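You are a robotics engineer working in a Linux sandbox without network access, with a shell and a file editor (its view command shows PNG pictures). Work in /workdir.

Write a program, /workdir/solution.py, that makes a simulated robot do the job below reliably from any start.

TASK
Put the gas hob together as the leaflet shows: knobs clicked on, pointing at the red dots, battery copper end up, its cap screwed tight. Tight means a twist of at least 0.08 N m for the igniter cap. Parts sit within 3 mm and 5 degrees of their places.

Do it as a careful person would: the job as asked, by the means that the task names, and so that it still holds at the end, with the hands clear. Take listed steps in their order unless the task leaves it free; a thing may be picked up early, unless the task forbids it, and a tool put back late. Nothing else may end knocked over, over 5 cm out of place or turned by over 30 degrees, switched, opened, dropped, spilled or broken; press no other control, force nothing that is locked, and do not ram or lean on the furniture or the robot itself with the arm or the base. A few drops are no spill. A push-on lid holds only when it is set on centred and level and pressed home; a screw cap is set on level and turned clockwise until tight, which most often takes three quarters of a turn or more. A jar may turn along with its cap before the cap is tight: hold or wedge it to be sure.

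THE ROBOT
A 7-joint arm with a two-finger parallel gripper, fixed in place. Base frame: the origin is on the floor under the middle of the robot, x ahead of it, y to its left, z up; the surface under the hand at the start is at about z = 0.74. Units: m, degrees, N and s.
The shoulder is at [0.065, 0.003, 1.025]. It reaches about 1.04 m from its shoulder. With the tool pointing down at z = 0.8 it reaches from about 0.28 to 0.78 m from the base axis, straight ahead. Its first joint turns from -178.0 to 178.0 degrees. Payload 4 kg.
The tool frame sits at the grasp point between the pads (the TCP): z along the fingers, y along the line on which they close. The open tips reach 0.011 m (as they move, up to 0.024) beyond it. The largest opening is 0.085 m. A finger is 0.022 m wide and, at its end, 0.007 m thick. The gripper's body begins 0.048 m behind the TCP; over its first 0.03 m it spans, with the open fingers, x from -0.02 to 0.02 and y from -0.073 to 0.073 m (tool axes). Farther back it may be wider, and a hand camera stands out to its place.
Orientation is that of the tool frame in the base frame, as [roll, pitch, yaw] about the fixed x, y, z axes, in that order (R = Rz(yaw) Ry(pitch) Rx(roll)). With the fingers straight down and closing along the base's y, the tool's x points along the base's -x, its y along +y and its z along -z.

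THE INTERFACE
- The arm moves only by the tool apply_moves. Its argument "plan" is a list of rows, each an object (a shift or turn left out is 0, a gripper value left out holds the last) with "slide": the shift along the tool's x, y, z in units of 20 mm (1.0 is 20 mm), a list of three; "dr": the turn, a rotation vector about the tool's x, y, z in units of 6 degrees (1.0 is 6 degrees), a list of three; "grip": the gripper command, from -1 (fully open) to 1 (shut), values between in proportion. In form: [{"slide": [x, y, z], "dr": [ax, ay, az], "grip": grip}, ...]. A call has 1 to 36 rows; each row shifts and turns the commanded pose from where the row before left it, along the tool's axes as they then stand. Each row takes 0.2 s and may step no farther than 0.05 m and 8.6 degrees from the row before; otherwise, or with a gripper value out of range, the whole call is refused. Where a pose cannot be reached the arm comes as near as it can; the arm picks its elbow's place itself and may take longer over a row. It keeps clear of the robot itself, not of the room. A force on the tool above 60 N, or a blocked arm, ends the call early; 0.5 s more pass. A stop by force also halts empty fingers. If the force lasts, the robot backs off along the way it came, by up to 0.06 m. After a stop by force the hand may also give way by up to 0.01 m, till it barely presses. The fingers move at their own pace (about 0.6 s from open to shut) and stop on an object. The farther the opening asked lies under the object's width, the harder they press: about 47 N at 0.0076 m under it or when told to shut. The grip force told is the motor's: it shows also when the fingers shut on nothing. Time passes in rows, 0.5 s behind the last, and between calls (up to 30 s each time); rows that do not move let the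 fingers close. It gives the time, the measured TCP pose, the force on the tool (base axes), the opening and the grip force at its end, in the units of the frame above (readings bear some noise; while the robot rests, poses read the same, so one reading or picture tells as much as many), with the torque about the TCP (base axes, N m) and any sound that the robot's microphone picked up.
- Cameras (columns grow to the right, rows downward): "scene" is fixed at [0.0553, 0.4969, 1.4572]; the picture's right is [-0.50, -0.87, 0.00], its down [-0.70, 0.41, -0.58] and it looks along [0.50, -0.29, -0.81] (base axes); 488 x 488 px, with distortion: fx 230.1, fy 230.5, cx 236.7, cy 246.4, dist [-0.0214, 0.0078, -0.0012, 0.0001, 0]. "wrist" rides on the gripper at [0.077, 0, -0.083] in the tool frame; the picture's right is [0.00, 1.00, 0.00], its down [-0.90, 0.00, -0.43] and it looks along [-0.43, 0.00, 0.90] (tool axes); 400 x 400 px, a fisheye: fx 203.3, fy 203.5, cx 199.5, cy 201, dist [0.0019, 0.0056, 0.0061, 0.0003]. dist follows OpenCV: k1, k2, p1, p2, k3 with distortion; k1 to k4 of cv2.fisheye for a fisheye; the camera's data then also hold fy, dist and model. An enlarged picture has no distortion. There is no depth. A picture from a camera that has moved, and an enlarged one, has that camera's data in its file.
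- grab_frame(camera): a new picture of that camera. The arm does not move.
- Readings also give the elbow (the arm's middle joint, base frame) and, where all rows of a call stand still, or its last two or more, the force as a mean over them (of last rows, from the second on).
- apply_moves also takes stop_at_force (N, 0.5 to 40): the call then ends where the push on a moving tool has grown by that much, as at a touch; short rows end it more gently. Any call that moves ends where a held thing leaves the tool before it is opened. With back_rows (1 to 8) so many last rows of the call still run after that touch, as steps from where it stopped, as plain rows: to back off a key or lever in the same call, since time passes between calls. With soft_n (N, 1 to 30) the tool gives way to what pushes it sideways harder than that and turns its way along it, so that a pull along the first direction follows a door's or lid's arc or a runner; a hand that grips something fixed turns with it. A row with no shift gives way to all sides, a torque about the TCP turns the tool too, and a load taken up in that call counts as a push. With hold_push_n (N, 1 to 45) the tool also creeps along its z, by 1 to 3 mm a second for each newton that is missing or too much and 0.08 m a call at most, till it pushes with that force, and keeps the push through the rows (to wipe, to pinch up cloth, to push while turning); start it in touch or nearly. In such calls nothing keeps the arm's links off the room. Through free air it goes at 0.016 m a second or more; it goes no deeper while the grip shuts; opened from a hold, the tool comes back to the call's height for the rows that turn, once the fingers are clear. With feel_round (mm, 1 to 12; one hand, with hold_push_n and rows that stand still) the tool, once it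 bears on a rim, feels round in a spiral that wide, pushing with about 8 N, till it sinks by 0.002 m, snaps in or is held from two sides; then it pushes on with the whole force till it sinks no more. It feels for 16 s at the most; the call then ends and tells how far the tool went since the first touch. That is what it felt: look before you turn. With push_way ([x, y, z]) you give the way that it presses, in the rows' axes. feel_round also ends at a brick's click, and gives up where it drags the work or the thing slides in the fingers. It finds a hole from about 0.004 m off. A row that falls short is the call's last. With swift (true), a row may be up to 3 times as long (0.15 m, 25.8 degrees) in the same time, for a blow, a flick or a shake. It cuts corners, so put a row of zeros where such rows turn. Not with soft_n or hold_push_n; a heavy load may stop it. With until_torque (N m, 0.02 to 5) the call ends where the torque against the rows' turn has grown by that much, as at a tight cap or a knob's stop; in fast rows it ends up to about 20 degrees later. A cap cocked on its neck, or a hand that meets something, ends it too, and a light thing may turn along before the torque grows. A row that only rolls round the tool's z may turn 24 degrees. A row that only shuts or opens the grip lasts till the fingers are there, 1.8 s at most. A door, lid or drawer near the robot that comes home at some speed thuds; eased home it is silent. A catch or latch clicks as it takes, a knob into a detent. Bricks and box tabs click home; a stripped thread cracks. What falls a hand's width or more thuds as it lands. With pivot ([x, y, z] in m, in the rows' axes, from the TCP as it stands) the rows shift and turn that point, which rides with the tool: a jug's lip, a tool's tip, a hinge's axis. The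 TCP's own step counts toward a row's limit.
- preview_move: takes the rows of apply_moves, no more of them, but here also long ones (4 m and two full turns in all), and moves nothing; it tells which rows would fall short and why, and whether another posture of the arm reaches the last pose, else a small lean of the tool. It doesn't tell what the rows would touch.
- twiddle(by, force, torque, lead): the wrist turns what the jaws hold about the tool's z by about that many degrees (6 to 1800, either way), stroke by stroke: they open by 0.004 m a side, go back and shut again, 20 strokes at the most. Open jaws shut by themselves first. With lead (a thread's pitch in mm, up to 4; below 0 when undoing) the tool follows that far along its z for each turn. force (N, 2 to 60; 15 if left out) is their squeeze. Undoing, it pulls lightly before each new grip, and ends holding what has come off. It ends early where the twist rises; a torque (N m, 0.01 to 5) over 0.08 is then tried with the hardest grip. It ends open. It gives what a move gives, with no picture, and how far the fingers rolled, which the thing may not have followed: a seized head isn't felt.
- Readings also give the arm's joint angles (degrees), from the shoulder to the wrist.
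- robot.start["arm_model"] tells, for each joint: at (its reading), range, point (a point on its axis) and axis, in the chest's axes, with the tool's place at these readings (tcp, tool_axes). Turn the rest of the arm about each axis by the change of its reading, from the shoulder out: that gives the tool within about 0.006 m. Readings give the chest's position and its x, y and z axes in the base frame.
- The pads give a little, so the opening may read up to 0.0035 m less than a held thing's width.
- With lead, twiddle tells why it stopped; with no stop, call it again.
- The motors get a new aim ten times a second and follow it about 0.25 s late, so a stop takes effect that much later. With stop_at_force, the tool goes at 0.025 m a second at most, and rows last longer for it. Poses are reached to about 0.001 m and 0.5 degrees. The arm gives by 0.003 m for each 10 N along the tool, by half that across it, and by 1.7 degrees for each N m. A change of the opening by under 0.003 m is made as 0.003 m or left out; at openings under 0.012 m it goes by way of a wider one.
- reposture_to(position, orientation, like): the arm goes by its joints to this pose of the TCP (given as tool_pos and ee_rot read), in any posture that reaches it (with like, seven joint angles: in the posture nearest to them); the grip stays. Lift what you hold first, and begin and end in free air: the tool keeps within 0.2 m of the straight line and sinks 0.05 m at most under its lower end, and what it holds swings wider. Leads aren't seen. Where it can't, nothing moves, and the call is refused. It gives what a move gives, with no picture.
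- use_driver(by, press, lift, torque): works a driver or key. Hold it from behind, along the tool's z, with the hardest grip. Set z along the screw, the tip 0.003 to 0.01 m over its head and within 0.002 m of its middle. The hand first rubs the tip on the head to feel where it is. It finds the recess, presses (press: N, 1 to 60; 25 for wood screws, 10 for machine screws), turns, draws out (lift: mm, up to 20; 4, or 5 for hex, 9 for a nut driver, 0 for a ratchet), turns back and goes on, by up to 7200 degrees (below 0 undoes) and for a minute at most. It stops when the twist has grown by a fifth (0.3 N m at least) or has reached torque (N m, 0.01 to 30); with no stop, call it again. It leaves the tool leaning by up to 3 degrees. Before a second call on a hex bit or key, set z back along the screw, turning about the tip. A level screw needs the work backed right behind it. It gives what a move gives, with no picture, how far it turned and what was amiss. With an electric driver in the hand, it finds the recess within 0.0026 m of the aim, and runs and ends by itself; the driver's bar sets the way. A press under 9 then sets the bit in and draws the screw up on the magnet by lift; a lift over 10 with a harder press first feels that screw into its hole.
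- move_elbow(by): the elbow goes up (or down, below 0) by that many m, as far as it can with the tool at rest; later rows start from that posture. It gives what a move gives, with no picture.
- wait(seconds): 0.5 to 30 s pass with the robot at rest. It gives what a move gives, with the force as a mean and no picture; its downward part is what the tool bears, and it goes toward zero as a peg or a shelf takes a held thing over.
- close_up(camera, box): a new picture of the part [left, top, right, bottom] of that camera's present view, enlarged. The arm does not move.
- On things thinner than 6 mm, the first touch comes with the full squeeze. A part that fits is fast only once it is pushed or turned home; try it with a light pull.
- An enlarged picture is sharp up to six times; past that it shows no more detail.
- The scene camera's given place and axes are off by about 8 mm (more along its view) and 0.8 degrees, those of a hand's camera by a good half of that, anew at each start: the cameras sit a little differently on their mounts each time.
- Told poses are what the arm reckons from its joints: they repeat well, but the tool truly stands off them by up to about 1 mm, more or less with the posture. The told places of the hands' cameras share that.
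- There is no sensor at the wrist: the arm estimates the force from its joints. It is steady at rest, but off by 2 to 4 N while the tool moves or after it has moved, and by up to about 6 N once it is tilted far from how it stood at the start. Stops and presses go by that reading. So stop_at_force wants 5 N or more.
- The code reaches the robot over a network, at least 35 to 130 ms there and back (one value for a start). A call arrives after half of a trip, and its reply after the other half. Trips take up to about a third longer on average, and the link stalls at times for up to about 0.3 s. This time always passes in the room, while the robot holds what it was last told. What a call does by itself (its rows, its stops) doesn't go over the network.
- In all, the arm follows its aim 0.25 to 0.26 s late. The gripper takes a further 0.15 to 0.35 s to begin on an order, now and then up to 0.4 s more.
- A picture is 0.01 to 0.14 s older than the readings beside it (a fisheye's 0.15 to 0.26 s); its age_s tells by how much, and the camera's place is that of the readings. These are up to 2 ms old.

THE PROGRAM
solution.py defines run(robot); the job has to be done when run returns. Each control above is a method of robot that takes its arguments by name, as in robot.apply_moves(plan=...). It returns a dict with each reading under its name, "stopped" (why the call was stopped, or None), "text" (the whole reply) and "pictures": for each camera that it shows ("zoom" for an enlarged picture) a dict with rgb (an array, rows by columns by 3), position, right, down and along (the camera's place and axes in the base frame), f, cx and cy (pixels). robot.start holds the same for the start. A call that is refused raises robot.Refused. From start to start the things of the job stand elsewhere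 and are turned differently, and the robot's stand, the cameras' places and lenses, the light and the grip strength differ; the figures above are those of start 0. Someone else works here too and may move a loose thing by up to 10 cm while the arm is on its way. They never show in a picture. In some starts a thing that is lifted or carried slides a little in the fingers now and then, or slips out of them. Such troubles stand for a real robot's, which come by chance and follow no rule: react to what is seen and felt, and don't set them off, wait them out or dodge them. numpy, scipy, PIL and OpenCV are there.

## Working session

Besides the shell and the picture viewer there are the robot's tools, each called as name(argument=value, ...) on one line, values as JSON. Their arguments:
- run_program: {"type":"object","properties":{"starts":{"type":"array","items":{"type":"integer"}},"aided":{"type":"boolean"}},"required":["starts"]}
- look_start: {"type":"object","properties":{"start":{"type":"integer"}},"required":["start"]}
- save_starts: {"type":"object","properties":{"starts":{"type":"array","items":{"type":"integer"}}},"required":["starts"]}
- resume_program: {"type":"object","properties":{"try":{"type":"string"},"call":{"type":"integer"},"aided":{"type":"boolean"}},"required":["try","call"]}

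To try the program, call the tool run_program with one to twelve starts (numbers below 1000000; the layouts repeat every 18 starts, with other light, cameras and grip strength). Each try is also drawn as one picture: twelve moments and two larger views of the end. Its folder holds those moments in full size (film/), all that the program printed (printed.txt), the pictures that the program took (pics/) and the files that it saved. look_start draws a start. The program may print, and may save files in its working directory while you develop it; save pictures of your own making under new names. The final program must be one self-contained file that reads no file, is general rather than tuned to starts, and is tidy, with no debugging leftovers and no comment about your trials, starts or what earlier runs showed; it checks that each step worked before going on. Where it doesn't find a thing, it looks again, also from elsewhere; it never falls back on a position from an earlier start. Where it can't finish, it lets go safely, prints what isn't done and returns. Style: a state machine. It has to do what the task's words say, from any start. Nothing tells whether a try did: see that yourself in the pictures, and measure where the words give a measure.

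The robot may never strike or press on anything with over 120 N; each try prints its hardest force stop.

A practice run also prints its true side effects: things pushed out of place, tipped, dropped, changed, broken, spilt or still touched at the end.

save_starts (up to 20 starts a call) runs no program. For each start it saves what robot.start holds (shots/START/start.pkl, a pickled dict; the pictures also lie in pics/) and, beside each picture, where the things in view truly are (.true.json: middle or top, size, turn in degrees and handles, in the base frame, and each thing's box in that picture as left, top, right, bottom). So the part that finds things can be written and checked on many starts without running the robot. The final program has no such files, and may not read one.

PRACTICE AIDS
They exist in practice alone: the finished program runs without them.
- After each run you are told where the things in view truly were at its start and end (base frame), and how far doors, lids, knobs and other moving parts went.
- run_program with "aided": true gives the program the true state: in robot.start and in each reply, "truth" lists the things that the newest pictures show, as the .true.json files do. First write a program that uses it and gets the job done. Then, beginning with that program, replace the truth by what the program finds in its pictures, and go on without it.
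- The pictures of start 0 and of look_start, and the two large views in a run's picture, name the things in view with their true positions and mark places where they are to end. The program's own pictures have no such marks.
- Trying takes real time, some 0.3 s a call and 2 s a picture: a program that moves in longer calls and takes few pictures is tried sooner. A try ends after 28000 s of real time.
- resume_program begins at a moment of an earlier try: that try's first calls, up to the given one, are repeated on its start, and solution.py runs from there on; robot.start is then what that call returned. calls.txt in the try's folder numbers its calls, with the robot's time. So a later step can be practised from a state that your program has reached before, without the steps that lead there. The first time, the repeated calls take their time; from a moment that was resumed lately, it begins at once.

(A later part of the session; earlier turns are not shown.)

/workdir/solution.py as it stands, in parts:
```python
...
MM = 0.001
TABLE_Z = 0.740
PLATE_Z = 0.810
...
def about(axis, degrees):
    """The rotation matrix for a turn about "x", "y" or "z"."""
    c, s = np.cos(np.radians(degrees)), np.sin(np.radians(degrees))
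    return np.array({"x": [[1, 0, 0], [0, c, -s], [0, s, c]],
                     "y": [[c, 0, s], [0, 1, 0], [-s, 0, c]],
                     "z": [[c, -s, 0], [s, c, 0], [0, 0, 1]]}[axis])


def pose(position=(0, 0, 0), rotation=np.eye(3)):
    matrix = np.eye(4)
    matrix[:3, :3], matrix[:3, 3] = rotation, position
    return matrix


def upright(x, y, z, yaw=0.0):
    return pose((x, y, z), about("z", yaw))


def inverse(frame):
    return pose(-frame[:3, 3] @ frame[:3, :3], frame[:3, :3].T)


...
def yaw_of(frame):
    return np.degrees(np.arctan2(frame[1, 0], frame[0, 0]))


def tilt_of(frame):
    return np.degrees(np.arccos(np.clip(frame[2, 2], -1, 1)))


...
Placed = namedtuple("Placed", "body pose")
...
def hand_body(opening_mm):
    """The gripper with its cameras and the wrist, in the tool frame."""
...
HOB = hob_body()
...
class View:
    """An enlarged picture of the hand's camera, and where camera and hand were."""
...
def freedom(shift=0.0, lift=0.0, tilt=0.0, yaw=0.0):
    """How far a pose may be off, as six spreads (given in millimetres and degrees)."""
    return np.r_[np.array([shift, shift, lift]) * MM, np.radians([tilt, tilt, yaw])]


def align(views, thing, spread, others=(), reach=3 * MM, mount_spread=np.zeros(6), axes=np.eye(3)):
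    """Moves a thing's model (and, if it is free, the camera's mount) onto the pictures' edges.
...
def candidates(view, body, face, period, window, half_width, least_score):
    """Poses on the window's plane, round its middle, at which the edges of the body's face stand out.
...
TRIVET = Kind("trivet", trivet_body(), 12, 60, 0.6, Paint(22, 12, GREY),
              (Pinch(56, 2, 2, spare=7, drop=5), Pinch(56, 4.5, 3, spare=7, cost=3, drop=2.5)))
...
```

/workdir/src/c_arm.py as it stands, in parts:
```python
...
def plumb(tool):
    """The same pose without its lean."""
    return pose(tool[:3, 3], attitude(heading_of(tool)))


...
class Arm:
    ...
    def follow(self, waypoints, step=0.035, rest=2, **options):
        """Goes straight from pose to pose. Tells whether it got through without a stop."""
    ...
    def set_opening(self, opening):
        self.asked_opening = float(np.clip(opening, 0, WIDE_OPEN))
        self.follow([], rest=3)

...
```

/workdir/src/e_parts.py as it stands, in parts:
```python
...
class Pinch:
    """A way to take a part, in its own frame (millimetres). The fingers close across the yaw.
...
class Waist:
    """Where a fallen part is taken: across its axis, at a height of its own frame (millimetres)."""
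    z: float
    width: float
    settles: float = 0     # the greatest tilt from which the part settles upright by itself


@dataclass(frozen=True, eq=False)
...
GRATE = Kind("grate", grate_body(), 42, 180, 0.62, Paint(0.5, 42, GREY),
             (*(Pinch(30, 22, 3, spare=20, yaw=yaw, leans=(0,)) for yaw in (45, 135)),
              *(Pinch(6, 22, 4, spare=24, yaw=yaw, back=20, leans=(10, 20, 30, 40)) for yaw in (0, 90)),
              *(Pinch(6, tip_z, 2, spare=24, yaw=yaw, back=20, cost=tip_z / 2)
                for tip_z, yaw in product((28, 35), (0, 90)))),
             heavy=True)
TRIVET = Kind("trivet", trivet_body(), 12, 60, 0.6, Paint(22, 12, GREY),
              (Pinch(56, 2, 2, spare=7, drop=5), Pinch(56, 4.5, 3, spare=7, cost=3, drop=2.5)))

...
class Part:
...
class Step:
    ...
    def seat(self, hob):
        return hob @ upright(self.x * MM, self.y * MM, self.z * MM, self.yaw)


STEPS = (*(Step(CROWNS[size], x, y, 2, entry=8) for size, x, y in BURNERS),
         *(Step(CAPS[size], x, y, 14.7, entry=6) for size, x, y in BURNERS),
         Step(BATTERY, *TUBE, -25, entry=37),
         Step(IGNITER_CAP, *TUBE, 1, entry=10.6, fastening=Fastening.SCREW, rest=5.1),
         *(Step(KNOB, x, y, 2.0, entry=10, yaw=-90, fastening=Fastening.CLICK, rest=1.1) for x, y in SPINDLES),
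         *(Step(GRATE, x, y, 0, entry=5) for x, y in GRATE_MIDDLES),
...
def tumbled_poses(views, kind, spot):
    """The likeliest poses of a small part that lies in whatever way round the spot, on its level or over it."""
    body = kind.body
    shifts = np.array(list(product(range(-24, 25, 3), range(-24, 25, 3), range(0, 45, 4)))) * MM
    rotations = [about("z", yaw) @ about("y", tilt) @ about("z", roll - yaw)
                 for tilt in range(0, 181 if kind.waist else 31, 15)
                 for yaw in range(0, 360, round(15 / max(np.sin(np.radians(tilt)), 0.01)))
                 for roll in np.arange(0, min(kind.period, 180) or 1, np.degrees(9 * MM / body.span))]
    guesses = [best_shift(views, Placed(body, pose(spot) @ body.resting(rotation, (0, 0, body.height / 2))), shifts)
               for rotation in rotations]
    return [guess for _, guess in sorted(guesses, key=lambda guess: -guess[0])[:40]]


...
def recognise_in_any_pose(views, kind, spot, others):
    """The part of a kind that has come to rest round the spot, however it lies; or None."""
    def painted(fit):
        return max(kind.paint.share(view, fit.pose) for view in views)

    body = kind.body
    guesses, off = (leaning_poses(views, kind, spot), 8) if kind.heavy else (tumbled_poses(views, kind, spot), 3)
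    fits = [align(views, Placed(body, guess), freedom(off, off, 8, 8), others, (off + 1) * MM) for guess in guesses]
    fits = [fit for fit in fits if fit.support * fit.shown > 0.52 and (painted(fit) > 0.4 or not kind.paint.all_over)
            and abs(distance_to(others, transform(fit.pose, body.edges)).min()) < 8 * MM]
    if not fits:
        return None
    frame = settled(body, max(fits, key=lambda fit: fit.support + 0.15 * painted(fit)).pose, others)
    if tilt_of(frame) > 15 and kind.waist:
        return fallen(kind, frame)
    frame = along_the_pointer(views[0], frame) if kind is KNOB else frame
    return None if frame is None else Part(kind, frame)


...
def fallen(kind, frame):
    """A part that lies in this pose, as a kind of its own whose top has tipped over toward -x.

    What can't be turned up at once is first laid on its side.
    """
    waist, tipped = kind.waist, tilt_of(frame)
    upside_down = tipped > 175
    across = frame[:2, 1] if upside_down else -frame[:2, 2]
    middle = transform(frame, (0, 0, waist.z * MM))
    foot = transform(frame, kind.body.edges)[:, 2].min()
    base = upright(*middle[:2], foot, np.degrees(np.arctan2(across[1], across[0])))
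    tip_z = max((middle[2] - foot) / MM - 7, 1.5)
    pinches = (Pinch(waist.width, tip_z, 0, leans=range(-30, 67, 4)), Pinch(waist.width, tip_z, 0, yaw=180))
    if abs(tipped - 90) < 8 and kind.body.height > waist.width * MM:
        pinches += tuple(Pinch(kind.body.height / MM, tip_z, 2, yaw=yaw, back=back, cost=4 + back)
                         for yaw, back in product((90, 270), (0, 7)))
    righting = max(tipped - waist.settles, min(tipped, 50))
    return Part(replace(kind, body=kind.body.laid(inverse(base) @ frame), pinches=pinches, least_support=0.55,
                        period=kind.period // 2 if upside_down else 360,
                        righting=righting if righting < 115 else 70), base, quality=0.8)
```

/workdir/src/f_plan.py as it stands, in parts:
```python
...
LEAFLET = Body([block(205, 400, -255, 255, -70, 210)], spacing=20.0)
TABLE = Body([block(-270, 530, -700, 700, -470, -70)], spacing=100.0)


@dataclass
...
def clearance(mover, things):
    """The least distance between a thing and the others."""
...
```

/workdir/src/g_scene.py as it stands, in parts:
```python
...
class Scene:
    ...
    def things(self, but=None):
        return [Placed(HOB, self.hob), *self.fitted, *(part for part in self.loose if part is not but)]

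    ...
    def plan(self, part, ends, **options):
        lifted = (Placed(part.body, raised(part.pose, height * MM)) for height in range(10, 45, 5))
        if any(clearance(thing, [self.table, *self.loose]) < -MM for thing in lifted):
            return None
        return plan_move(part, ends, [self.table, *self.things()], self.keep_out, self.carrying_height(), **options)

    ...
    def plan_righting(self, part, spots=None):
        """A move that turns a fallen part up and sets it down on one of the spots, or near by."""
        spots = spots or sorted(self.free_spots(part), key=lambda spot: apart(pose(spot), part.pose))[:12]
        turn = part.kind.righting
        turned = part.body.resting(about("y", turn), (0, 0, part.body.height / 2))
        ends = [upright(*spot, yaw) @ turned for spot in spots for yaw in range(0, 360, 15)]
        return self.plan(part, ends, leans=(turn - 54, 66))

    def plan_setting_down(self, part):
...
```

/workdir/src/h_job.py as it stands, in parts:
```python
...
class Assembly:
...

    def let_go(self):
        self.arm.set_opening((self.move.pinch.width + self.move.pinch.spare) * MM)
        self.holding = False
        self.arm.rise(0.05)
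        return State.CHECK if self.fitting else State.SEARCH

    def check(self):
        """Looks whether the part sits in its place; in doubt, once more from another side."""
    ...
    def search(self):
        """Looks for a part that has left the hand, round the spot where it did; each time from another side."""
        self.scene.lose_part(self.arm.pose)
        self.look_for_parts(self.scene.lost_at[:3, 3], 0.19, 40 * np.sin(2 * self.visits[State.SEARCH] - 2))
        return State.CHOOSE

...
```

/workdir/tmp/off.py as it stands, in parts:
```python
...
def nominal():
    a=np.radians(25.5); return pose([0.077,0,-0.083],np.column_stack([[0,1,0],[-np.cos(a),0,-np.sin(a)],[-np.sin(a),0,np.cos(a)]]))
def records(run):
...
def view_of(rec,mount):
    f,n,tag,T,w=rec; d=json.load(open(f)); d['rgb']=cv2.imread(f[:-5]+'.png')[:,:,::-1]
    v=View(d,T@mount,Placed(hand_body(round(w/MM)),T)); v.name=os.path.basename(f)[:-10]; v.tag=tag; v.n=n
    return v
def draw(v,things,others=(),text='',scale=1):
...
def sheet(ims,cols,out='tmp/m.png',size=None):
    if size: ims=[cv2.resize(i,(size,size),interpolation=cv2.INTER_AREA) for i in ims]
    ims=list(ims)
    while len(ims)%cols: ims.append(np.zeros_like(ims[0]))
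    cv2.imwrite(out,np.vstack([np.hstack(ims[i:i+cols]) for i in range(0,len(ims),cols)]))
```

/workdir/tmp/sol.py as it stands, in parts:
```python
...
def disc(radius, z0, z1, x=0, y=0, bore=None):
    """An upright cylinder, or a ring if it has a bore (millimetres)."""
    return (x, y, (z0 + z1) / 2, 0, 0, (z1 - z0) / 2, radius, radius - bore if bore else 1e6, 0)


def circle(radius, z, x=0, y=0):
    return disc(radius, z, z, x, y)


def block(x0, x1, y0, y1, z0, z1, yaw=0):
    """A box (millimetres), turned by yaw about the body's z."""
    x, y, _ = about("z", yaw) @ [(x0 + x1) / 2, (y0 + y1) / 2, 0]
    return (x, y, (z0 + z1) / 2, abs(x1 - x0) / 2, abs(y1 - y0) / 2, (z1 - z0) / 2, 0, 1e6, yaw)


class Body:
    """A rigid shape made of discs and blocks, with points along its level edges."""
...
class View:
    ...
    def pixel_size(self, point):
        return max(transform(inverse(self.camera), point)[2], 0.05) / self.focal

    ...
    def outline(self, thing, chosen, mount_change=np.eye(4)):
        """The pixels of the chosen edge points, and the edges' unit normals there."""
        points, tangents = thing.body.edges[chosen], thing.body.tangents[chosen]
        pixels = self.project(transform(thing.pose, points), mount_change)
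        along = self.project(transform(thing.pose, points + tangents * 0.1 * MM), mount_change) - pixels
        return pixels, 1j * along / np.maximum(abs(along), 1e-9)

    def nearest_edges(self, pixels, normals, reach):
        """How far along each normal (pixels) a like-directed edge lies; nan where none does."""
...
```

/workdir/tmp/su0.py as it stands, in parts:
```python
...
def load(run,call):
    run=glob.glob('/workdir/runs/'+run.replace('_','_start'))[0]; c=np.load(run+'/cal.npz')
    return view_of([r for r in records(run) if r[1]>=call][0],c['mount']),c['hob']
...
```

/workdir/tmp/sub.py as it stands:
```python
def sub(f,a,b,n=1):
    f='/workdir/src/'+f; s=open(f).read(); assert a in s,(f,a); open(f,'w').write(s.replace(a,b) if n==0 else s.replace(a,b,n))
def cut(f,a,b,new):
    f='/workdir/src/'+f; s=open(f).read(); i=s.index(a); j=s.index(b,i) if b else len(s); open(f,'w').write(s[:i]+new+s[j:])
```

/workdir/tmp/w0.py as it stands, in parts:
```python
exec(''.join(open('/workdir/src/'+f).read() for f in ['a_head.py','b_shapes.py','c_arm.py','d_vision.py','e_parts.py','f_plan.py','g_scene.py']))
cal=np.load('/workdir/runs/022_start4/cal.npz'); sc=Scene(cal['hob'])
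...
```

```bash
cd /workdir && sed -n '1,/^class Eye/p' src/d_vision.py; cat runs/046_start113/pics/372_zoom.json; ls runs/046_start113/pics | sort -n | head -30 | tr '\n' ' '
```

```text
# ---------------------------------------------------------------- seeing

FAINTEST_EDGE = 0.02
Fit = namedtuple("Fit", "pose support shown mount_change")


def edge_field(rgb):
    """For each pixel the squared colour slope as a complex number, so that its sign drops out.

    Changes of tint count more than changes of brightness, which shadows also make.
    """
    smooth, level = cv2.GaussianBlur(rgb, (0, 0), 1), cv2.GaussianBlur(rgb, (0, 0), 5) + 20
    slope = (cv2.Sobel(smooth, -1, 1, 0) + 1j * cv2.Sobel(smooth, -1, 0, 1)) / (8 * level)
    grey = slope.mean(axis=2)
    return grey ** 2 + 9 * ((slope - grey[..., None]) ** 2).mean(axis=2)


def sample(image, pixels):
    """The image's values at a 2-d array of pixels, each given as column + 1j * row."""
    if np.iscomplexobj(image):
        return sample(image.real, pixels) + 1j * sample(image.imag, pixels)
    return cv2.remap(np.ascontiguousarray(image, np.float32), pixels.real.astype(np.float32),
                     pixels.imag.astype(np.float32), cv2.INTER_CUBIC, None, cv2.BORDER_REPLICATE)


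class View:
    """An enlarged picture of the hand's camera, and where camera and hand were."""

    def __init__(self, picture, camera, hand):
        self.rgb = np.asarray(picture["rgb"], np.float32)
        self.focal, self.centre = picture["f"], complex(picture["cx"], picture["cy"])
        self.camera, self.hand = camera, hand
        self.field = edge_field(self.rgb)

    @cached_property
    def soft_field(self):
        """The edges, all made equally strong and then blurred, for a coarse search."""
        even = self.field / (abs(self.field) + 4 * FAINTEST_EDGE ** 2)
        return cv2.GaussianBlur(even.real, (0, 0), 3) + 1j * cv2.GaussianBlur(even.imag, (0, 0), 3)

    def project(self, points, mount_change=np.eye(4)):
        local = transform(inverse(self.camera @ mount_change), points)
        depth = np.maximum(local[..., 2], MM)
        return self.centre + self.focal * (local[..., 0] + 1j * local[..., 1]) / depth

    def contains(self, pixels):
        rows, columns = self.field.shape
        return (abs(pixels.real - columns / 2) < columns / 2 - 4) & (abs(pixels.imag - rows / 2) < rows / 2 - 4)

    def pixel_size(self, point):
        return max(transform(inverse(self.camera), point)[2], 0.05) / self.focal

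    def sees(self, points, things, margin):
        """Whether the way from each point to the camera stays clear of the things."""
        toward = self.camera[:3, 3] - points
        lengths = np.linalg.norm(toward, axis=1, keepdims=True)
        near_point = np.minimum(np.r_[0.8, 1.6, 2.5:30:2, 30:130:4] * MM, lengths - 0.03)
        near_fingers = np.maximum(lengths - np.r_[90:130:4] * MM, 0.8 * MM)
        shares = np.hstack([near_point, near_fingers]) / lengths
        return distance_to(things, points[:, None] + toward[:, None] * shares[..., None]).min(axis=1) > margin

    def edges_of(self, thing, others=()):
        """The numbers of the thing's edge points that show, and their share of all that could."""
        body = thing.body
        sight = body.edges - transform(inverse(thing.pose), self.camera[:3, 3])
        sight /= np.linalg.norm(sight, axis=1, keepdims=True)
        slant = np.linalg.norm(np.cross(sight, body.tangents), axis=1)
        grazed = abs((sight * body.normals).sum(axis=1)) < slant * np.sin(np.pi / len(RING))
        sharp = np.flatnonzero((slant > 0.3) & grazed)
        points = transform(thing.pose, body.edges)
        framed = sharp[self.contains(self.project(points[sharp]))]
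        chosen = framed[::len(framed) // 500 + 1]
        if body.plain:
            chosen = chosen[body.distance(body.edges[chosen] + 2 * MM * sight[chosen]) > -0.1 * MM]
        facing = chosen[self.sees(points[chosen], [thing], -0.15 * MM)]
        shown = facing[self.sees(points[facing], [self.hand, *others], 0.7 * MM)]
        return shown, len(framed) / len(sharp) * len(shown) / max(len(facing), 1)

    def outline(self, thing, chosen, mount_change=np.eye(4)):
        """The pixels of the chosen edge points, and the edges' unit normals there."""
        points, tangents = thing.body.edges[chosen], thing.body.tangents[chosen]
        pixels = self.project(transform(thing.pose, points), mount_change)
        along = self.project(transform(thing.pose, points + tangents * 0.1 * MM), mount_change) - pixels
        return pixels, 1j * along / np.maximum(abs(along), 1e-9)

    def nearest_edges(self, pixels, normals, reach):
        """How far along each normal (pixels) a like-directed edge lies; nan where none does."""
        offsets = np.linspace(-reach, reach, 2 * int(2 * reach) + 1)
        field = sample(self.field, pixels[:, None] + normals[:, None] * offsets)
        strength = np.sqrt(np.maximum((field * normals[:, None].conj() ** 2).real, 0))
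        left, middle, right = strength[:, :-2], strength[:, 1:-1], strength[:, 2:]
        peaks = (middle >= left) & (middle > right) & (middle > FAINTEST_EDGE)
        best = np.argmax(peaks * np.sqrt(middle) * (1 - 0.6 * abs(offsets[1:-1]) / reach), axis=1)
        left, middle, right, found = (a[np.arange(len(best)), best] for a in (left, middle, right, peaks))
        between_samples = (right - left) / np.maximum(4 * middle - 2 * left - 2 * right, 1e-9)
        return np.where(found, offsets[best + 1] + between_samples * (offsets[1] - offsets[0]), np.nan)

    def colours_at(self, points):
        pixels = self.project(points)
        return sample(self.rgb, pixels.reshape(len(pixels), -1)).reshape(*pixels.shape, 3)


def freedom(shift=0.0, lift=0.0, tilt=0.0, yaw=0.0):
    """How far a pose may be off, as six spreads (given in millimetres and degrees)."""
    return np.r_[np.array([shift, shift, lift]) * MM, np.radians([tilt, tilt, yaw])]


def align(views, thing, spread, others=(), reach=3 * MM, mount_spread=np.zeros(6), axes=np.eye(3)):
    """Moves a thing's model (and, if it is free, the camera's mount) onto the pictures' edges.

    The spread counts along the axes. The support is the share of the shown edge points that have
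    an edge at their place in the end.
    """
    spreads = np.r_[spread, mount_spread]
    free = np.eye(12)[spreads > 0]
    state = np.zeros(len(free))
    chosen, shown = zip(*(view.edges_of(thing, others) for view in views))
    pairs = [(view, points) for view, points in zip(views, chosen) if len(points) > 10]
    if not pairs:
        return Fit(thing.pose, 0.0, 0.0, np.eye(4))
    sizes = [view.pixel_size(transform(thing.pose, thing.body.edges[points]).mean(axis=0))
             for view, points in pairs]
    noise = np.concatenate([np.full(len(points), max(0.25 * MM / size, 0.5))
                            for (_, points), size in zip(pairs, sizes)])

    def poses(state):
        change = state @ free * spreads
        return nudged(thing.pose, np.r_[axes @ change[:3], axes @ change[3:6]]), nudged(np.eye(4), change[6:])

    def outlines(state):
        moved, mount_change = poses(state)
        return [view.outline(Placed(thing.body, moved), points, mount_change) for view, points in pairs]

    def gaps(outlines, reach):
        return np.concatenate([view.nearest_edges(*outline, max(reach / size, 2.0)) for (view, _),
                               outline, size in zip(pairs, outlines, sizes)]) / noise

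    for reach in np.geomspace(reach, 0.7 * MM, 6):
        now = outlines(state)
        wanted = gaps(now, reach)
        found = np.isfinite(wanted)
        pixels, normals = np.concatenate(now, axis=1)
        moves = [np.concatenate(outlines(state + step), axis=1)[0] - pixels for step in 0.01 * np.eye(len(free))]
        slopes = ((np.array(moves) * normals.conj()).real / (0.01 * noise)).T[found]
        step = np.zeros(len(free))
        for softness in (reach / (0.7 * MM) * 2.0 ** -np.arange(3)).clip(min=1.0).repeat(2):
            weights = 20 * len(pairs) / len(noise) / (1 + ((wanted[found] - slopes @ step) / softness) ** 2)
            step = np.linalg.solve(slopes.T * weights @ slopes + np.eye(len(free)),
                                   slopes.T * weights @ wanted[found] - state)
        state += step
    moved, mount_change = poses(state)
    return Fit(moved, np.mean(abs(gaps(outlines(state), 0.7 * MM)) < 2), max(shown), mount_change)


def candidates(view, body, face, period, window, half_width, least_score):
    """Poses on the window's plane, round its middle, at which the edges of the body's face stand out.

    The face is the height of a level face; its edges repeat after the period (0: it is round).
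    """
    top = transform(window, (0, 0, face))
    pitch = max(view.pixel_size(top), body.span / 70, half_width / (150 if period else 280), 0.5 * MM)
    steps = np.arange(-half_width, half_width, pitch)
    grid = np.stack([*np.meshgrid(steps, steps), np.full((len(steps),) * 2, face)], axis=-1)
    pixels = view.project(transform(window, grid))
    framed = view.contains(pixels).astype(np.float32)
    fineness = pitch / view.pixel_size(top)
    field = edge_field(sample(cv2.GaussianBlur(view.rgb, (0, 0), 0.4 * fineness), pixels).clip(0))
    field *= framed / (abs(field) + 4 * FAINTEST_EDGE ** 2)

    on_face = abs(body.edges[:, 2] - face) < 1.8 * MM
    points, tangents = (array[on_face, :2] @ (1, 1j) for array in (body.edges, body.tangents))
    radius = int(abs(points).max() / pitch) + 2
    yaws = np.arange(0, period, np.degrees(2 / radius)) if period else [0.0]
    best, best_yaw = np.zeros(framed.shape), np.zeros(framed.shape)
    for yaw in yaws:
        turn = np.exp(1j * np.radians(yaw))
        cells = tuple(np.rint(part + radius).astype(int) for part in
                      ((points * turn / pitch).imag, (points * turn / pitch).real))
        stencil = np.zeros((2 * radius + 1,) * 2, np.complex64)
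        np.add.at(stencil, cells, -(tangents * turn) ** 2)
        real, imaginary, seen = (cv2.filter2D(a, -1, b, borderType=cv2.BORDER_CONSTANT) for a, b in (
            (field.real, stencil.real), (field.imag, stencil.imag), (framed, abs(stencil))))
        score = (real + imaginary) / np.maximum(seen, 0.7 * abs(stencil).sum())
        best_yaw[score > best] = yaw
        best = np.maximum(best, score)
    peaks = np.argwhere((best == ndimage.maximum_filter(best, 5)) & (best > least_score))
    peaks = sorted(map(tuple, peaks), key=lambda cell: -best[cell])
    return [window @ upright(*grid[cell][:2], 0, best_yaw[cell]) for cell in peaks[:40]]


def best_shift(views, thing, shifts):
    """The shift that lays the thing's outline best on the pictures' edges, as (score, pose)."""
    middle, scores = thing.pose[:3, 3], np.zeros(len(shifts))
    for view in views:
        chosen, _ = view.edges_of(thing)
        if len(chosen):
            pixels, normals = view.outline(thing, chosen[::len(chosen) // 80 + 1])
            moves = view.project(middle + shifts) - view.project(middle)
            scores += (sample(view.soft_field, pixels + moves[:, None]) * normals.conj() ** 2).real.mean(axis=1)
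    return scores.max(), pose(shifts[scores.argmax()]) @ thing.pose


def patches(view, window, half_width, ground, known):
    """The middle of each sharp-edged patch round the window's pose that is neither ground nor a known thing."""
    def in_the_open(cells):
        cells = cells.copy()
        for points, row in zip(grid + (0, 0, 2 * MM), cells):
            if row.any():
                row[row] = view.sees(points[row], [view.hand, *known], 2 * MM)
        return cells

    steps = np.arange(-half_width, half_width, 2 * MM)
    grid = window[:3, 3] + np.stack([*np.meshgrid(steps, steps), np.zeros((len(steps),) * 2)], axis=-1)
    pixels = view.project(grid)
    on_ground = view.contains(pixels) & (distance_to([ground], grid) < MM)
    bare = in_the_open(on_ground & (np.indices(on_ground.shape) % 5 == 0).all(axis=0))
    if not bare.any():
        return []
    colours = sample(view.rgb, pixels) + 10
    brightness = colours.sum(axis=-1)
    tints = colours / brightness[..., None]
    odd = in_the_open(on_ground & ((np.linalg.norm(tints - np.median(tints[bare], axis=0), axis=-1) > 0.06)
                                   | (brightness < 0.35 * np.median(brightness[bare]))))
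    odd = ndimage.binary_opening(ndimage.binary_fill_holes(ndimage.binary_closing(odd)), np.ones((4, 4)))
    rims = odd & ~ndimage.binary_erosion(odd)
    sharpness = ndimage.maximum_filter(np.sqrt(abs(sample(view.field, pixels))), 3)
    labels, count = ndimage.label(odd)
    return [grid[cells].mean(axis=0) for cells in (labels == label + 1 for label in range(count))
            if cells.sum() > 30 and np.median(sharpness[cells & rims]) > 4 * FAINTEST_EDGE]


class Eye:
{"position": [0.2224, -0.335, 1.0563], "right": [-0.9118, 0.4106, -0.0007], "down": [0.3768, 0.8375, 0.3957], "along": [0.1631, 0.3606, -0.9184], "f": 591.6, "cx": 245.7, "cy": 345.9, "age_s": 0.234}000_scene.json 000_scene.png 000_wrist.json 000_wrist.png 003_zoom.json 003_zoom.png 005_zoom.json 005_zoom.png 008_zoom.json 008_zoom.png 010_zoom.json 010_zoom.png 013_zoom.json 013_zoom.png 017_zoom.json 017_zoom.png 020_zoom.json 020_zoom.png 023_zoom.json 023_zoom.png 025_zoom.json 025_zoom.png 028_zoom.json 028_zoom.png 032_zoom.json 032_zoom.png 035_zoom.json 035_zoom.png 039_zoom.json 039_zoom.png 
```

```bash
cd /workdir && md5sum solution.py && cat > tmp/t1.py <<'EOF'
exec(open('/workdir/tmp/off.py').read())
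R='/workdir/runs/046_start113/pics/'
def told(n,change=np.eye(4),w=85):
    d=json.load(open(R+'%03d_zoom.json'%n)); d['rgb']=cv2.imread(R+'%03d_zoom.png'%n)[:,:,::-1]
    cam=pose(d['position'],Rotation.from_matrix(np.column_stack([d[a] for a in ('right','down','along')])).as_matrix())
    v=View(d,cam@change,Placed(hand_body(w),cam@inverse(nominal()))); v.name=str(n); v.n=n; return v
if not os.path.exists('/workdir/tmp/cal113.npz'):
    v=told(3); m=pose((.5,0,PLATE_Z))
    for g in candidates(v,HOB,.3*MM,360,m,.3,.3)[:6]:
        f=align([v],Placed(HOB,g),freedom(5,8,1,2),reach=6*MM)
        if f.support>.6: break
    hob=upright(*f.pose[:2,3],PLATE_Z,yaw_of(f.pose))
    f=align([told(n) for n in (5,8,10,13)],Placed(HOB,hob),freedom(5,yaw=1),reach=10*MM,mount_spread=freedom(6,10,1,1))
    print(f.support,f.pose[:3,3]); np.savez('/workdir/tmp/cal113.npz',hob=f.pose,change=f.mount_change)
c=np.load('/workdir/tmp/cal113.npz'); hob,change=c['hob'],c['change']
if sys.argv[0].endswith('t1.py'):
    vs=[told(n,change) for n in (372,374,376)]
    best=None
    for g in candidates(vs[1],TRIVET.body,12*MM,60,upright(.26,-.22,TABLE_Z-7*MM),.15,.2)[:2]:
        fl=upright(*g[:2,3],TABLE_Z+12*MM,yaw_of(g))@pose(rotation=about('y',180))
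        f=align(vs[:2],Placed(TRIVET.body,fl),freedom(3,3,3,4)); print(f.support,f.shown,f.pose[:3,3],tilt_of(f.pose))
        best=best or f
    print([align([v],Placed(TRIVET.body,best.pose),freedom(3,yaw=4)).support for v in vs])
    sheet([draw(v,[Placed(TRIVET.body,best.pose)],scale=2) for v in vs[1:]],2)
EOF
python tmp/t1.py
```

```text
720d995418221f3b482bcc64c7e5d8ab  solution.py
0.8994252873563219 [0.4993 0.0493 0.81  ]
0.6792452830188679 1.0 [ 0.2626 -0.2825  0.7523] 178.69027510880602
[np.float64(0.6971428571428572), np.float64(0.7616279069767442), np.float64(0.6686390532544378)]
```

View /workdir/tmp/m.png

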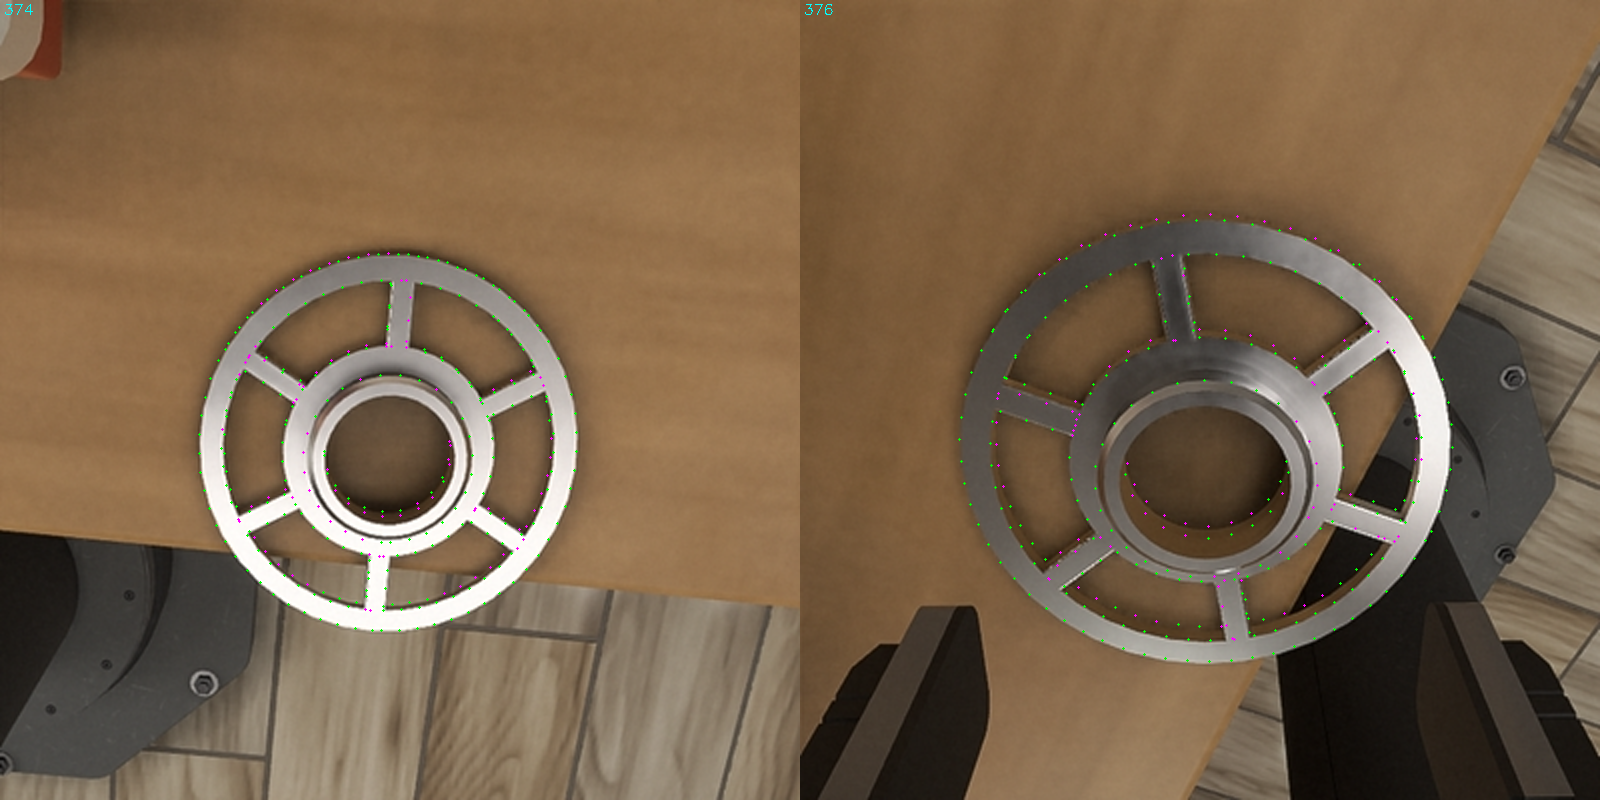

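```bash
cd /workdir && cat > tmp/t2.py <<'EOF'
exec(open('/workdir/tmp/t1.py').read())
vs=[told(n,change,63 if n in (376,387,398) else 85) for n in (372,374,376,382,384,387)]
plate = [disc(50, 7, 12, bore=43.9), disc(28, 7, 12, bore=16.8)]+[block(28, 44, -2.5, 2.5, 7, 12, yaw) for yaw in range(0, 360, 60)]
solid=[*plate,disc(22,2,7,bore=16.8),disc(20,0,7,bore=16.8)]
g=candidates(vs[1],TRIVET.body,12*MM,60,upright(.26,-.22,TABLE_Z-7*MM),.15,.2)[0]
fl=upright(*g[:2,3],TABLE_Z+12*MM,yaw_of(g))@pose(rotation=about('y',180))
P=align(vs,Placed(TRIVET.body,fl),freedom(3,1,0,4)).pose; print(P[:3,3])
for z in (-1,0,1,2,3,4,7):
    row=[]
    for r in np.arange(15.5,24,.5):
        b=Body(solid,[circle(r,z)],1.5); sc=[]
        for v in vs:
            px,nr=v.outline(Placed(b,P),np.arange(len(b.edges))); size=v.pixel_size(P[:3,3]); e=v.nearest_edges(px,nr,2)
            sc.append(np.mean(abs(e)*size<.35*MM))
        row.append(np.mean(sc))
    print('%3d'%z,' '.join('%4.2f'%x for x in row))
print('   ',' '.join('%4.1f'%x for x in np.arange(15.5,24,.5)))
EOF
python tmp/t2.py
```

```text
[ 0.2628 -0.2826  0.752 ]
 -1 0.07 0.06 0.63 0.73 0.05 0.00 0.01 0.03 0.63 0.68 0.11 0.43 0.63 0.26 0.14 0.16 0.08
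  0 0.07 0.13 0.49 0.54 0.32 0.01 0.01 0.03 0.48 0.66 0.25 0.35 0.77 0.34 0.14 0.11 0.10
  1 0.09 0.28 0.38 0.29 0.34 0.14 0.02 0.16 0.39 0.36 0.41 0.43 0.47 0.52 0.23 0.07 0.04
  2 0.20 0.33 0.27 0.22 0.29 0.23 0.15 0.27 0.28 0.25 0.45 0.55 0.37 0.47 0.43 0.14 0.02
  3 0.31 0.32 0.21 0.18 0.18 0.24 0.19 0.32 0.27 0.20 0.44 0.48 0.35 0.44 0.43 0.21 0.08
  4 0.43 0.32 0.18 0.15 0.14 0.28 0.29 0.27 0.23 0.28 0.40 0.42 0.37 0.40 0.41 0.24 0.11
  7 0.27 0.32 0.33 0.22 0.14 0.17 0.30 0.36 0.27 0.27 0.24 0.33 0.47 0.43 0.21 0.16 0.22
    15.5 16.0 16.5 17.0 17.5 18.0 18.5 19.0 19.5 20.0 20.5 21.0 21.5 22.0 22.5 23.0 23.5
```

```bash
cd /workdir && cat > tmp/ed.py <<'EOF'
exec(open('/workdir/tmp/sub.py').read())
sub('b_shapes.py','''    plate = [disc(50, 7, 12, bore=43.9), disc(28, 7, 12, bore=16.8)]
    plate += [block(28, 44, -2.5, 2.5, 7, 12, yaw) for yaw in range(0, 360, 60)]
    return Body([*plate, disc(22, 0, 7, bore=16.8)], [*plate, circle(22, 0)], 2.5)
''','''    wheel = [disc(50, 7, 12, bore=43.9), *(block(28, 44, -2.5, 2.5, 7, 12, yaw) for yaw in range(0, 360, 60))]
    return Body([*wheel, disc(28, 7, 12, bore=16.8), disc(21.8, 0, 7, bore=16.8)],
                [*wheel, disc(28, 7, 12), disc(16.8, 0, 12), circle(19.8, 0), circle(21.8, 1)], 2.5)
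''')
sub('e_parts.py','''    settles: float = 0     # the greatest tilt from which the part settles upright by itself
''','''    settles: float = 0     # the greatest tilt from which the part settles upright by itself
    collar: bool = False   # whether it lies under a wide top, which the fingertips can't pass
''')
sub('e_parts.py','''Pinch(56, 4.5, 3, spare=7, cost=3, drop=2.5)))''','''Pinch(56, 4.5, 3, spare=7, cost=3, drop=2.5)),
              Waist(3.5, 43.6, 76, collar=True))''')
sub('e_parts.py','''                 for tilt in range(0, 181 if kind.waist else 31, 15)
''','''                 for tilt in ((0, 15, 30, 150, 165, 180) if kind.waist.collar else range(0, 181, 15))
''')
sub('e_parts.py','''    if tilt_of(frame) > 15 and kind.waist:
''','''    if kind.waist and tilt_of(frame) > (90 if kind.waist.collar else 15):
''')
sub('e_parts.py','''    tip_z = max((middle[2] - foot) / MM - 7, 1.5)
''','''    tip_z = max((middle[2] - foot) / MM - (2.3 if waist.collar else 7), 1.5)
''')
sub('e_parts.py','''period=kind.period // 2 if upside_down''','''period=min(kind.period, 180) if upside_down''')
sub('f_plan.py','''TABLE = Body([block(-270, 530, -700, 700, -470, -70)], spacing=100.0)
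''','''TABLE = Body([block(-270, 530, -700, 700, -470, -70)], spacing=100.0)
RETREAT = Body([block(0, 270, -60, 60, 5, 40)], spacing=20.0)     # the room for drawing a leaning hand back
''')
sub('g_scene.py','''        ends = [upright(*spot, yaw) @ turned for spot in spots for yaw in range(0, 360, 15)]
        return self.plan(part, ends, leans=(turn - 54, 66))
''','''        places = [upright(*spot, yaw) for spot in spots for yaw in range(0, 360, 15)]
        if part.kind.waist.collar:
            places = [place for place in places if clearance(Placed(RETREAT, place), self.things() + self.keep_out) > 0]
        return self.plan(part, [place @ turned for place in places], leans=(turn - 54, 66))
''')
sub('h_job.py','''    def let_go(self):
        self.arm.set_opening((self.move.pinch.width + self.move.pinch.spare) * MM)
        self.holding = False
''','''    def let_go(self):
        """Opens the hand and takes it away; first backward, if a wide part topples onto the fingers."""
        self.arm.set_opening((self.move.pinch.width + self.move.pinch.spare) * MM)
        self.holding = False
        if self.part.kind.righting and self.part.kind.waist.collar and tilt_of(self.move.end) > 45:
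            self.arm.follow([pose(0.09 * plumb(self.arm.aim)[:3, 0]) @ self.arm.aim], 5 * MM, 0, stop_at_force=8)
''')
EOF
python tmp/ed.py && cat > tmp/t3.py <<'EOF'
exec(open('/workdir/tmp/t1.py').read())
_al=align; LOGF=[]
def align(*a,**k):
    f=_al(*a,**k); LOGF.append(f); return f
def trial(tag,views,hob,s,extra=()):
    LOGF.clear(); t=time.time(); others=[Placed(TABLE,hob),Placed(HOB,hob),*extra]
    p=recognise_in_any_pose(views,TRIVET,np.array(s),others)
    b=lambda flip: max([(round(float(f.support),2),round(tilt_of(f.pose))) for f in LOGF if (tilt_of(f.pose)>90)==flip and f.shown>.7],default=None)
    print(tag,'%.0fs'%(time.time()-t),p and (round(p.kind.righting),p.pose[:3,3]),'up',b(False),'flipped',b(True),flush=True); return p
for a,b in ((372,374),(394,396),(404,406)): trial(a,[told(a,change),told(b,change)],hob,(.27,-.275,TABLE_Z))
for d in sorted(glob.glob('/workdir/runs/0[34]*')):
    if not os.path.exists(d+'/log.txt') or not os.path.exists(d+'/views.jsonl'): continue
    lines=[l for l in open(d+'/log.txt') if '# examine ->' in l]
    if not any('trivet' in l for l in lines): continue
    c=np.load(d+'/cal.npz'); rs=[r for r in records(d) if r[2]=='examine']
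    for l,a,b in zip(lines,rs[::2],rs[1::2]):
        m=re.search(r"\('trivet', (\d+), (\d+), ([-\d.]+), ([-\d.]+), ([-\d.]+)",l)
        if m: trial(d[14:]+' tilt '+m[2]+' z '+m[5],[view_of(a,c['mount']),view_of(b,c['mount'])],c['hob'],(float(m[3]),float(m[4]),PLATE_Z if float(m[5])>.8 else TABLE_Z),[Part(GRATE,s.seat(c['hob'])) for s in STEPS[14:16]])
EOF
timeout 550 python tmp/t3.py
```

```text
372 16s (104, array([ 0.2628, -0.2826,  0.74  ])) up (0.67, 2) flipped (0.75, 179)
394 15s (104, array([ 0.2628, -0.2825,  0.74  ])) up (0.6, 3) flipped (0.64, 179)
404 15s (104, array([ 0.2628, -0.2824,  0.74  ])) up (0.67, 2) flipped (0.74, 179)
041_start14 tilt 0 z 0.852 20s (104, array([ 0.4692, -0.084 ,  0.8587])) up (0.33, 25) flipped (0.62, 180)
042_start10 tilt 14 z 0.84 17s (0, array([ 0.3778, -0.2181,  0.8395])) up (0.7, 14) flipped (0.57, 166)
042_start10 tilt 9 z 0.85 18s None up (0.32, 14) flipped (0.45, 170)
```

```bash
cd /workdir && cat > tmp/t4.py <<'EOF'
exec(open('/workdir/tmp/t1.py').read())
ims=[]
for d in ('/workdir/runs/041_start14','/workdir/runs/042_start10'):
    lines=[l for l in open(d+'/log.txt') if '# examine ->' in l]
    c=np.load(d+'/cal.npz'); rs=[r for r in records(d) if r[2]=='examine']; print(len(lines),len(rs))
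    for l,a,b in zip(lines,rs[::2],rs[1::2]):
        if 'trivet' in l: print(l.strip()[:120]); ims+=[draw(view_of(x,c['mount']),[]) for x in (a,b)]
sheet(ims,4,size=400)
EOF
python tmp/t4.py
```

```text
6 12
# examine -> PLAN 10.4s ('trivet', 0, 0, 0.469, -0.084, 0.852, 1.0)
7 14
# examine -> PLAN 11.2s ('trivet', 0, 14, 0.378, -0.218, 0.84, 1.0)
# examine -> PLAN 12.0s ('trivet', 0, 9, 0.418, -0.129, 0.85, 1.0)
```

View /workdir/tmp/m.png

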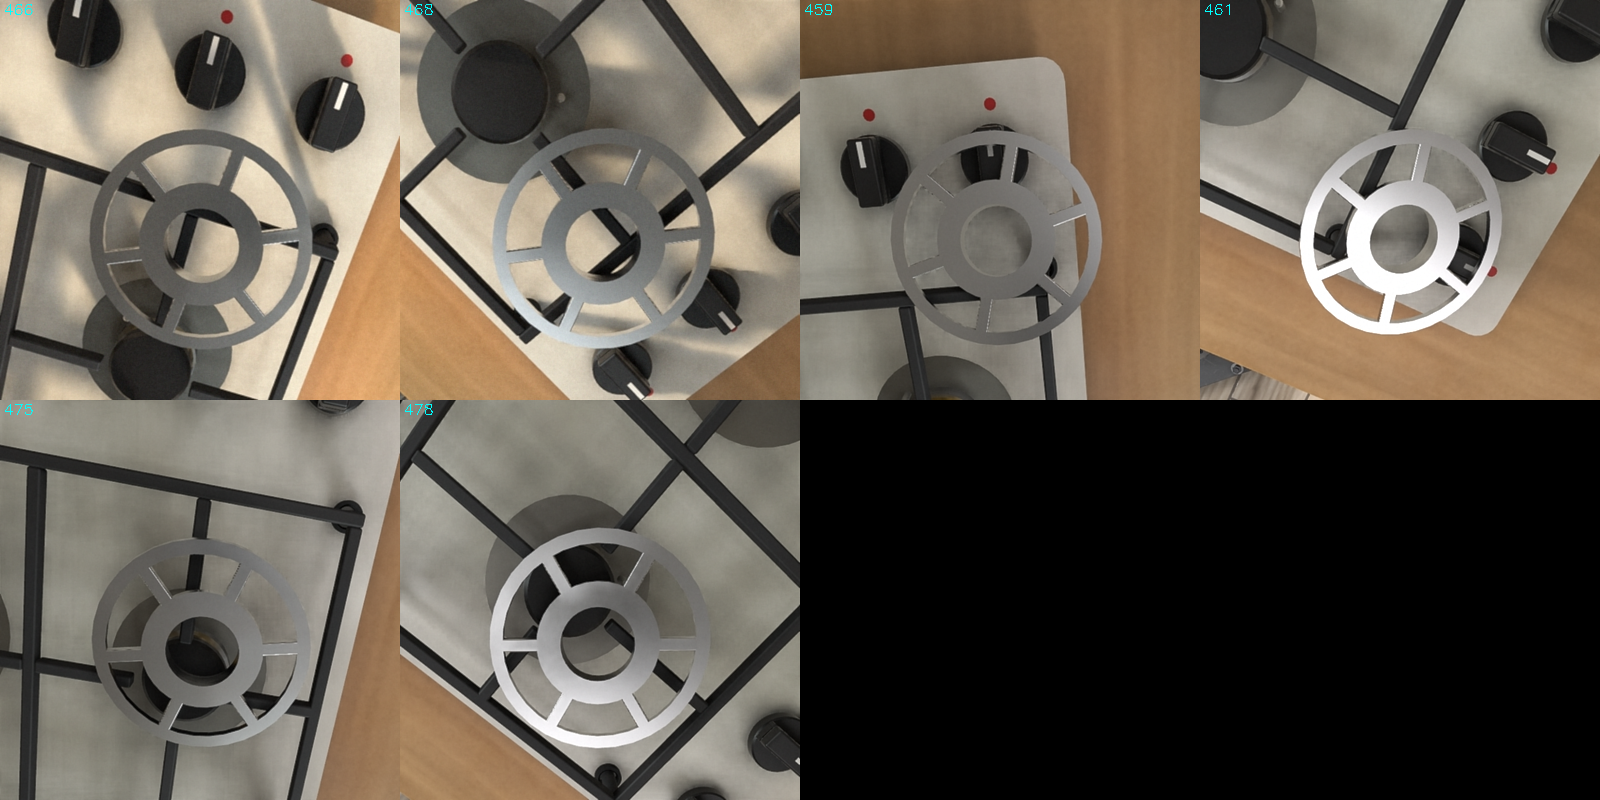

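```bash
cd /workdir && cat > tmp/t5.py <<'EOF'
exec(open('/workdir/tmp/t1.py').read())
d='/workdir/runs/041_start14'
lines=[l for l in open(d+'/log.txt') if '# examine ->' in l]
c=np.load(d+'/cal.npz'); rs=[r for r in records(d) if r[2]=='examine']
for l,a,b in zip(lines,rs[::2],rs[1::2]):
    if 'trivet' not in l: continue
    views=[view_of(x,c['mount']) for x in (a,b)]
    _bs=best_shift; S=[]
    def best_shift(*a):
        r=_bs(*a); S.append(r); return r
    tumbled_poses(views,TRIVET,np.array([.469,-.084,PLATE_Z]))
    for t in (0,15,30,150,165,180):
        q=sorted([(round(float(s),3),np.round(p[:3,3],3).tolist()) for s,p in S if abs(tilt_of(p)-t)<1],reverse=True); print(t,len(q),q[:3])
    others=[Placed(TABLE,c['hob']),Placed(HOB,c['hob'])]+[Part(GRATE,s.seat(c['hob'])) for s in STEPS[14:16]]
    for s,p in S[:6]:
        f=align(views,Placed(TRIVET.body,p),freedom(3,3,8,8),others,4*MM); print(f.support,f.shown,f.pose[:3,3],tilt_of(f.pose))
EOF
python tmp/t5.py
```

```text
0 6 [(0.246, [0.466, -0.081, 0.85]), (0.22, [0.466, -0.081, 0.85]), (0.192, [0.454, -0.063, 0.854])]
15 42 [(0.271, [0.465, -0.077, 0.84]), (0.264, [0.462, -0.08, 0.84]), (0.262, [0.465, -0.077, 0.84])]
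30 72 [(0.324, [0.46, -0.08, 0.841]), (0.324, [0.46, -0.089, 0.841]), (0.307, [0.46, -0.08, 0.845])]
150 72 [(0.31, [0.469, -0.086, 0.861]), (0.303, [0.469, -0.082, 0.857]), (0.292, [0.469, -0.082, 0.857])]
165 42 [(0.299, [0.464, -0.084, 0.863]), (0.295, [0.467, -0.082, 0.859]), (0.29, [0.467, -0.082, 0.855])]
180 6 [(0.258, [0.469, -0.084, 0.866]), (0.229, [0.463, -0.081, 0.866]), (0.21, [0.457, -0.081, 0.838])]
0.15742397137745975 0.8660436137071651 [ 0.4635 -0.0845  0.8268] 8.378217000529043
0.7337559429477021 0.9719626168224299 [ 0.4692 -0.084   0.8514] 0.20352999574674932
0.7523510971786834 0.9938461538461538 [ 0.4692 -0.084   0.8516] 0.214500531733608
0.7531055900621118 0.9939393939393939 [ 0.4692 -0.084   0.8515] 0.21773727311413213
0.12291350531107739 1.0 [ 0.4542 -0.0636  0.8543] 3.3743949753365126
0.125 0.8260869565217391 [ 0.4536 -0.0808  0.8349] 4.080250102824893
```

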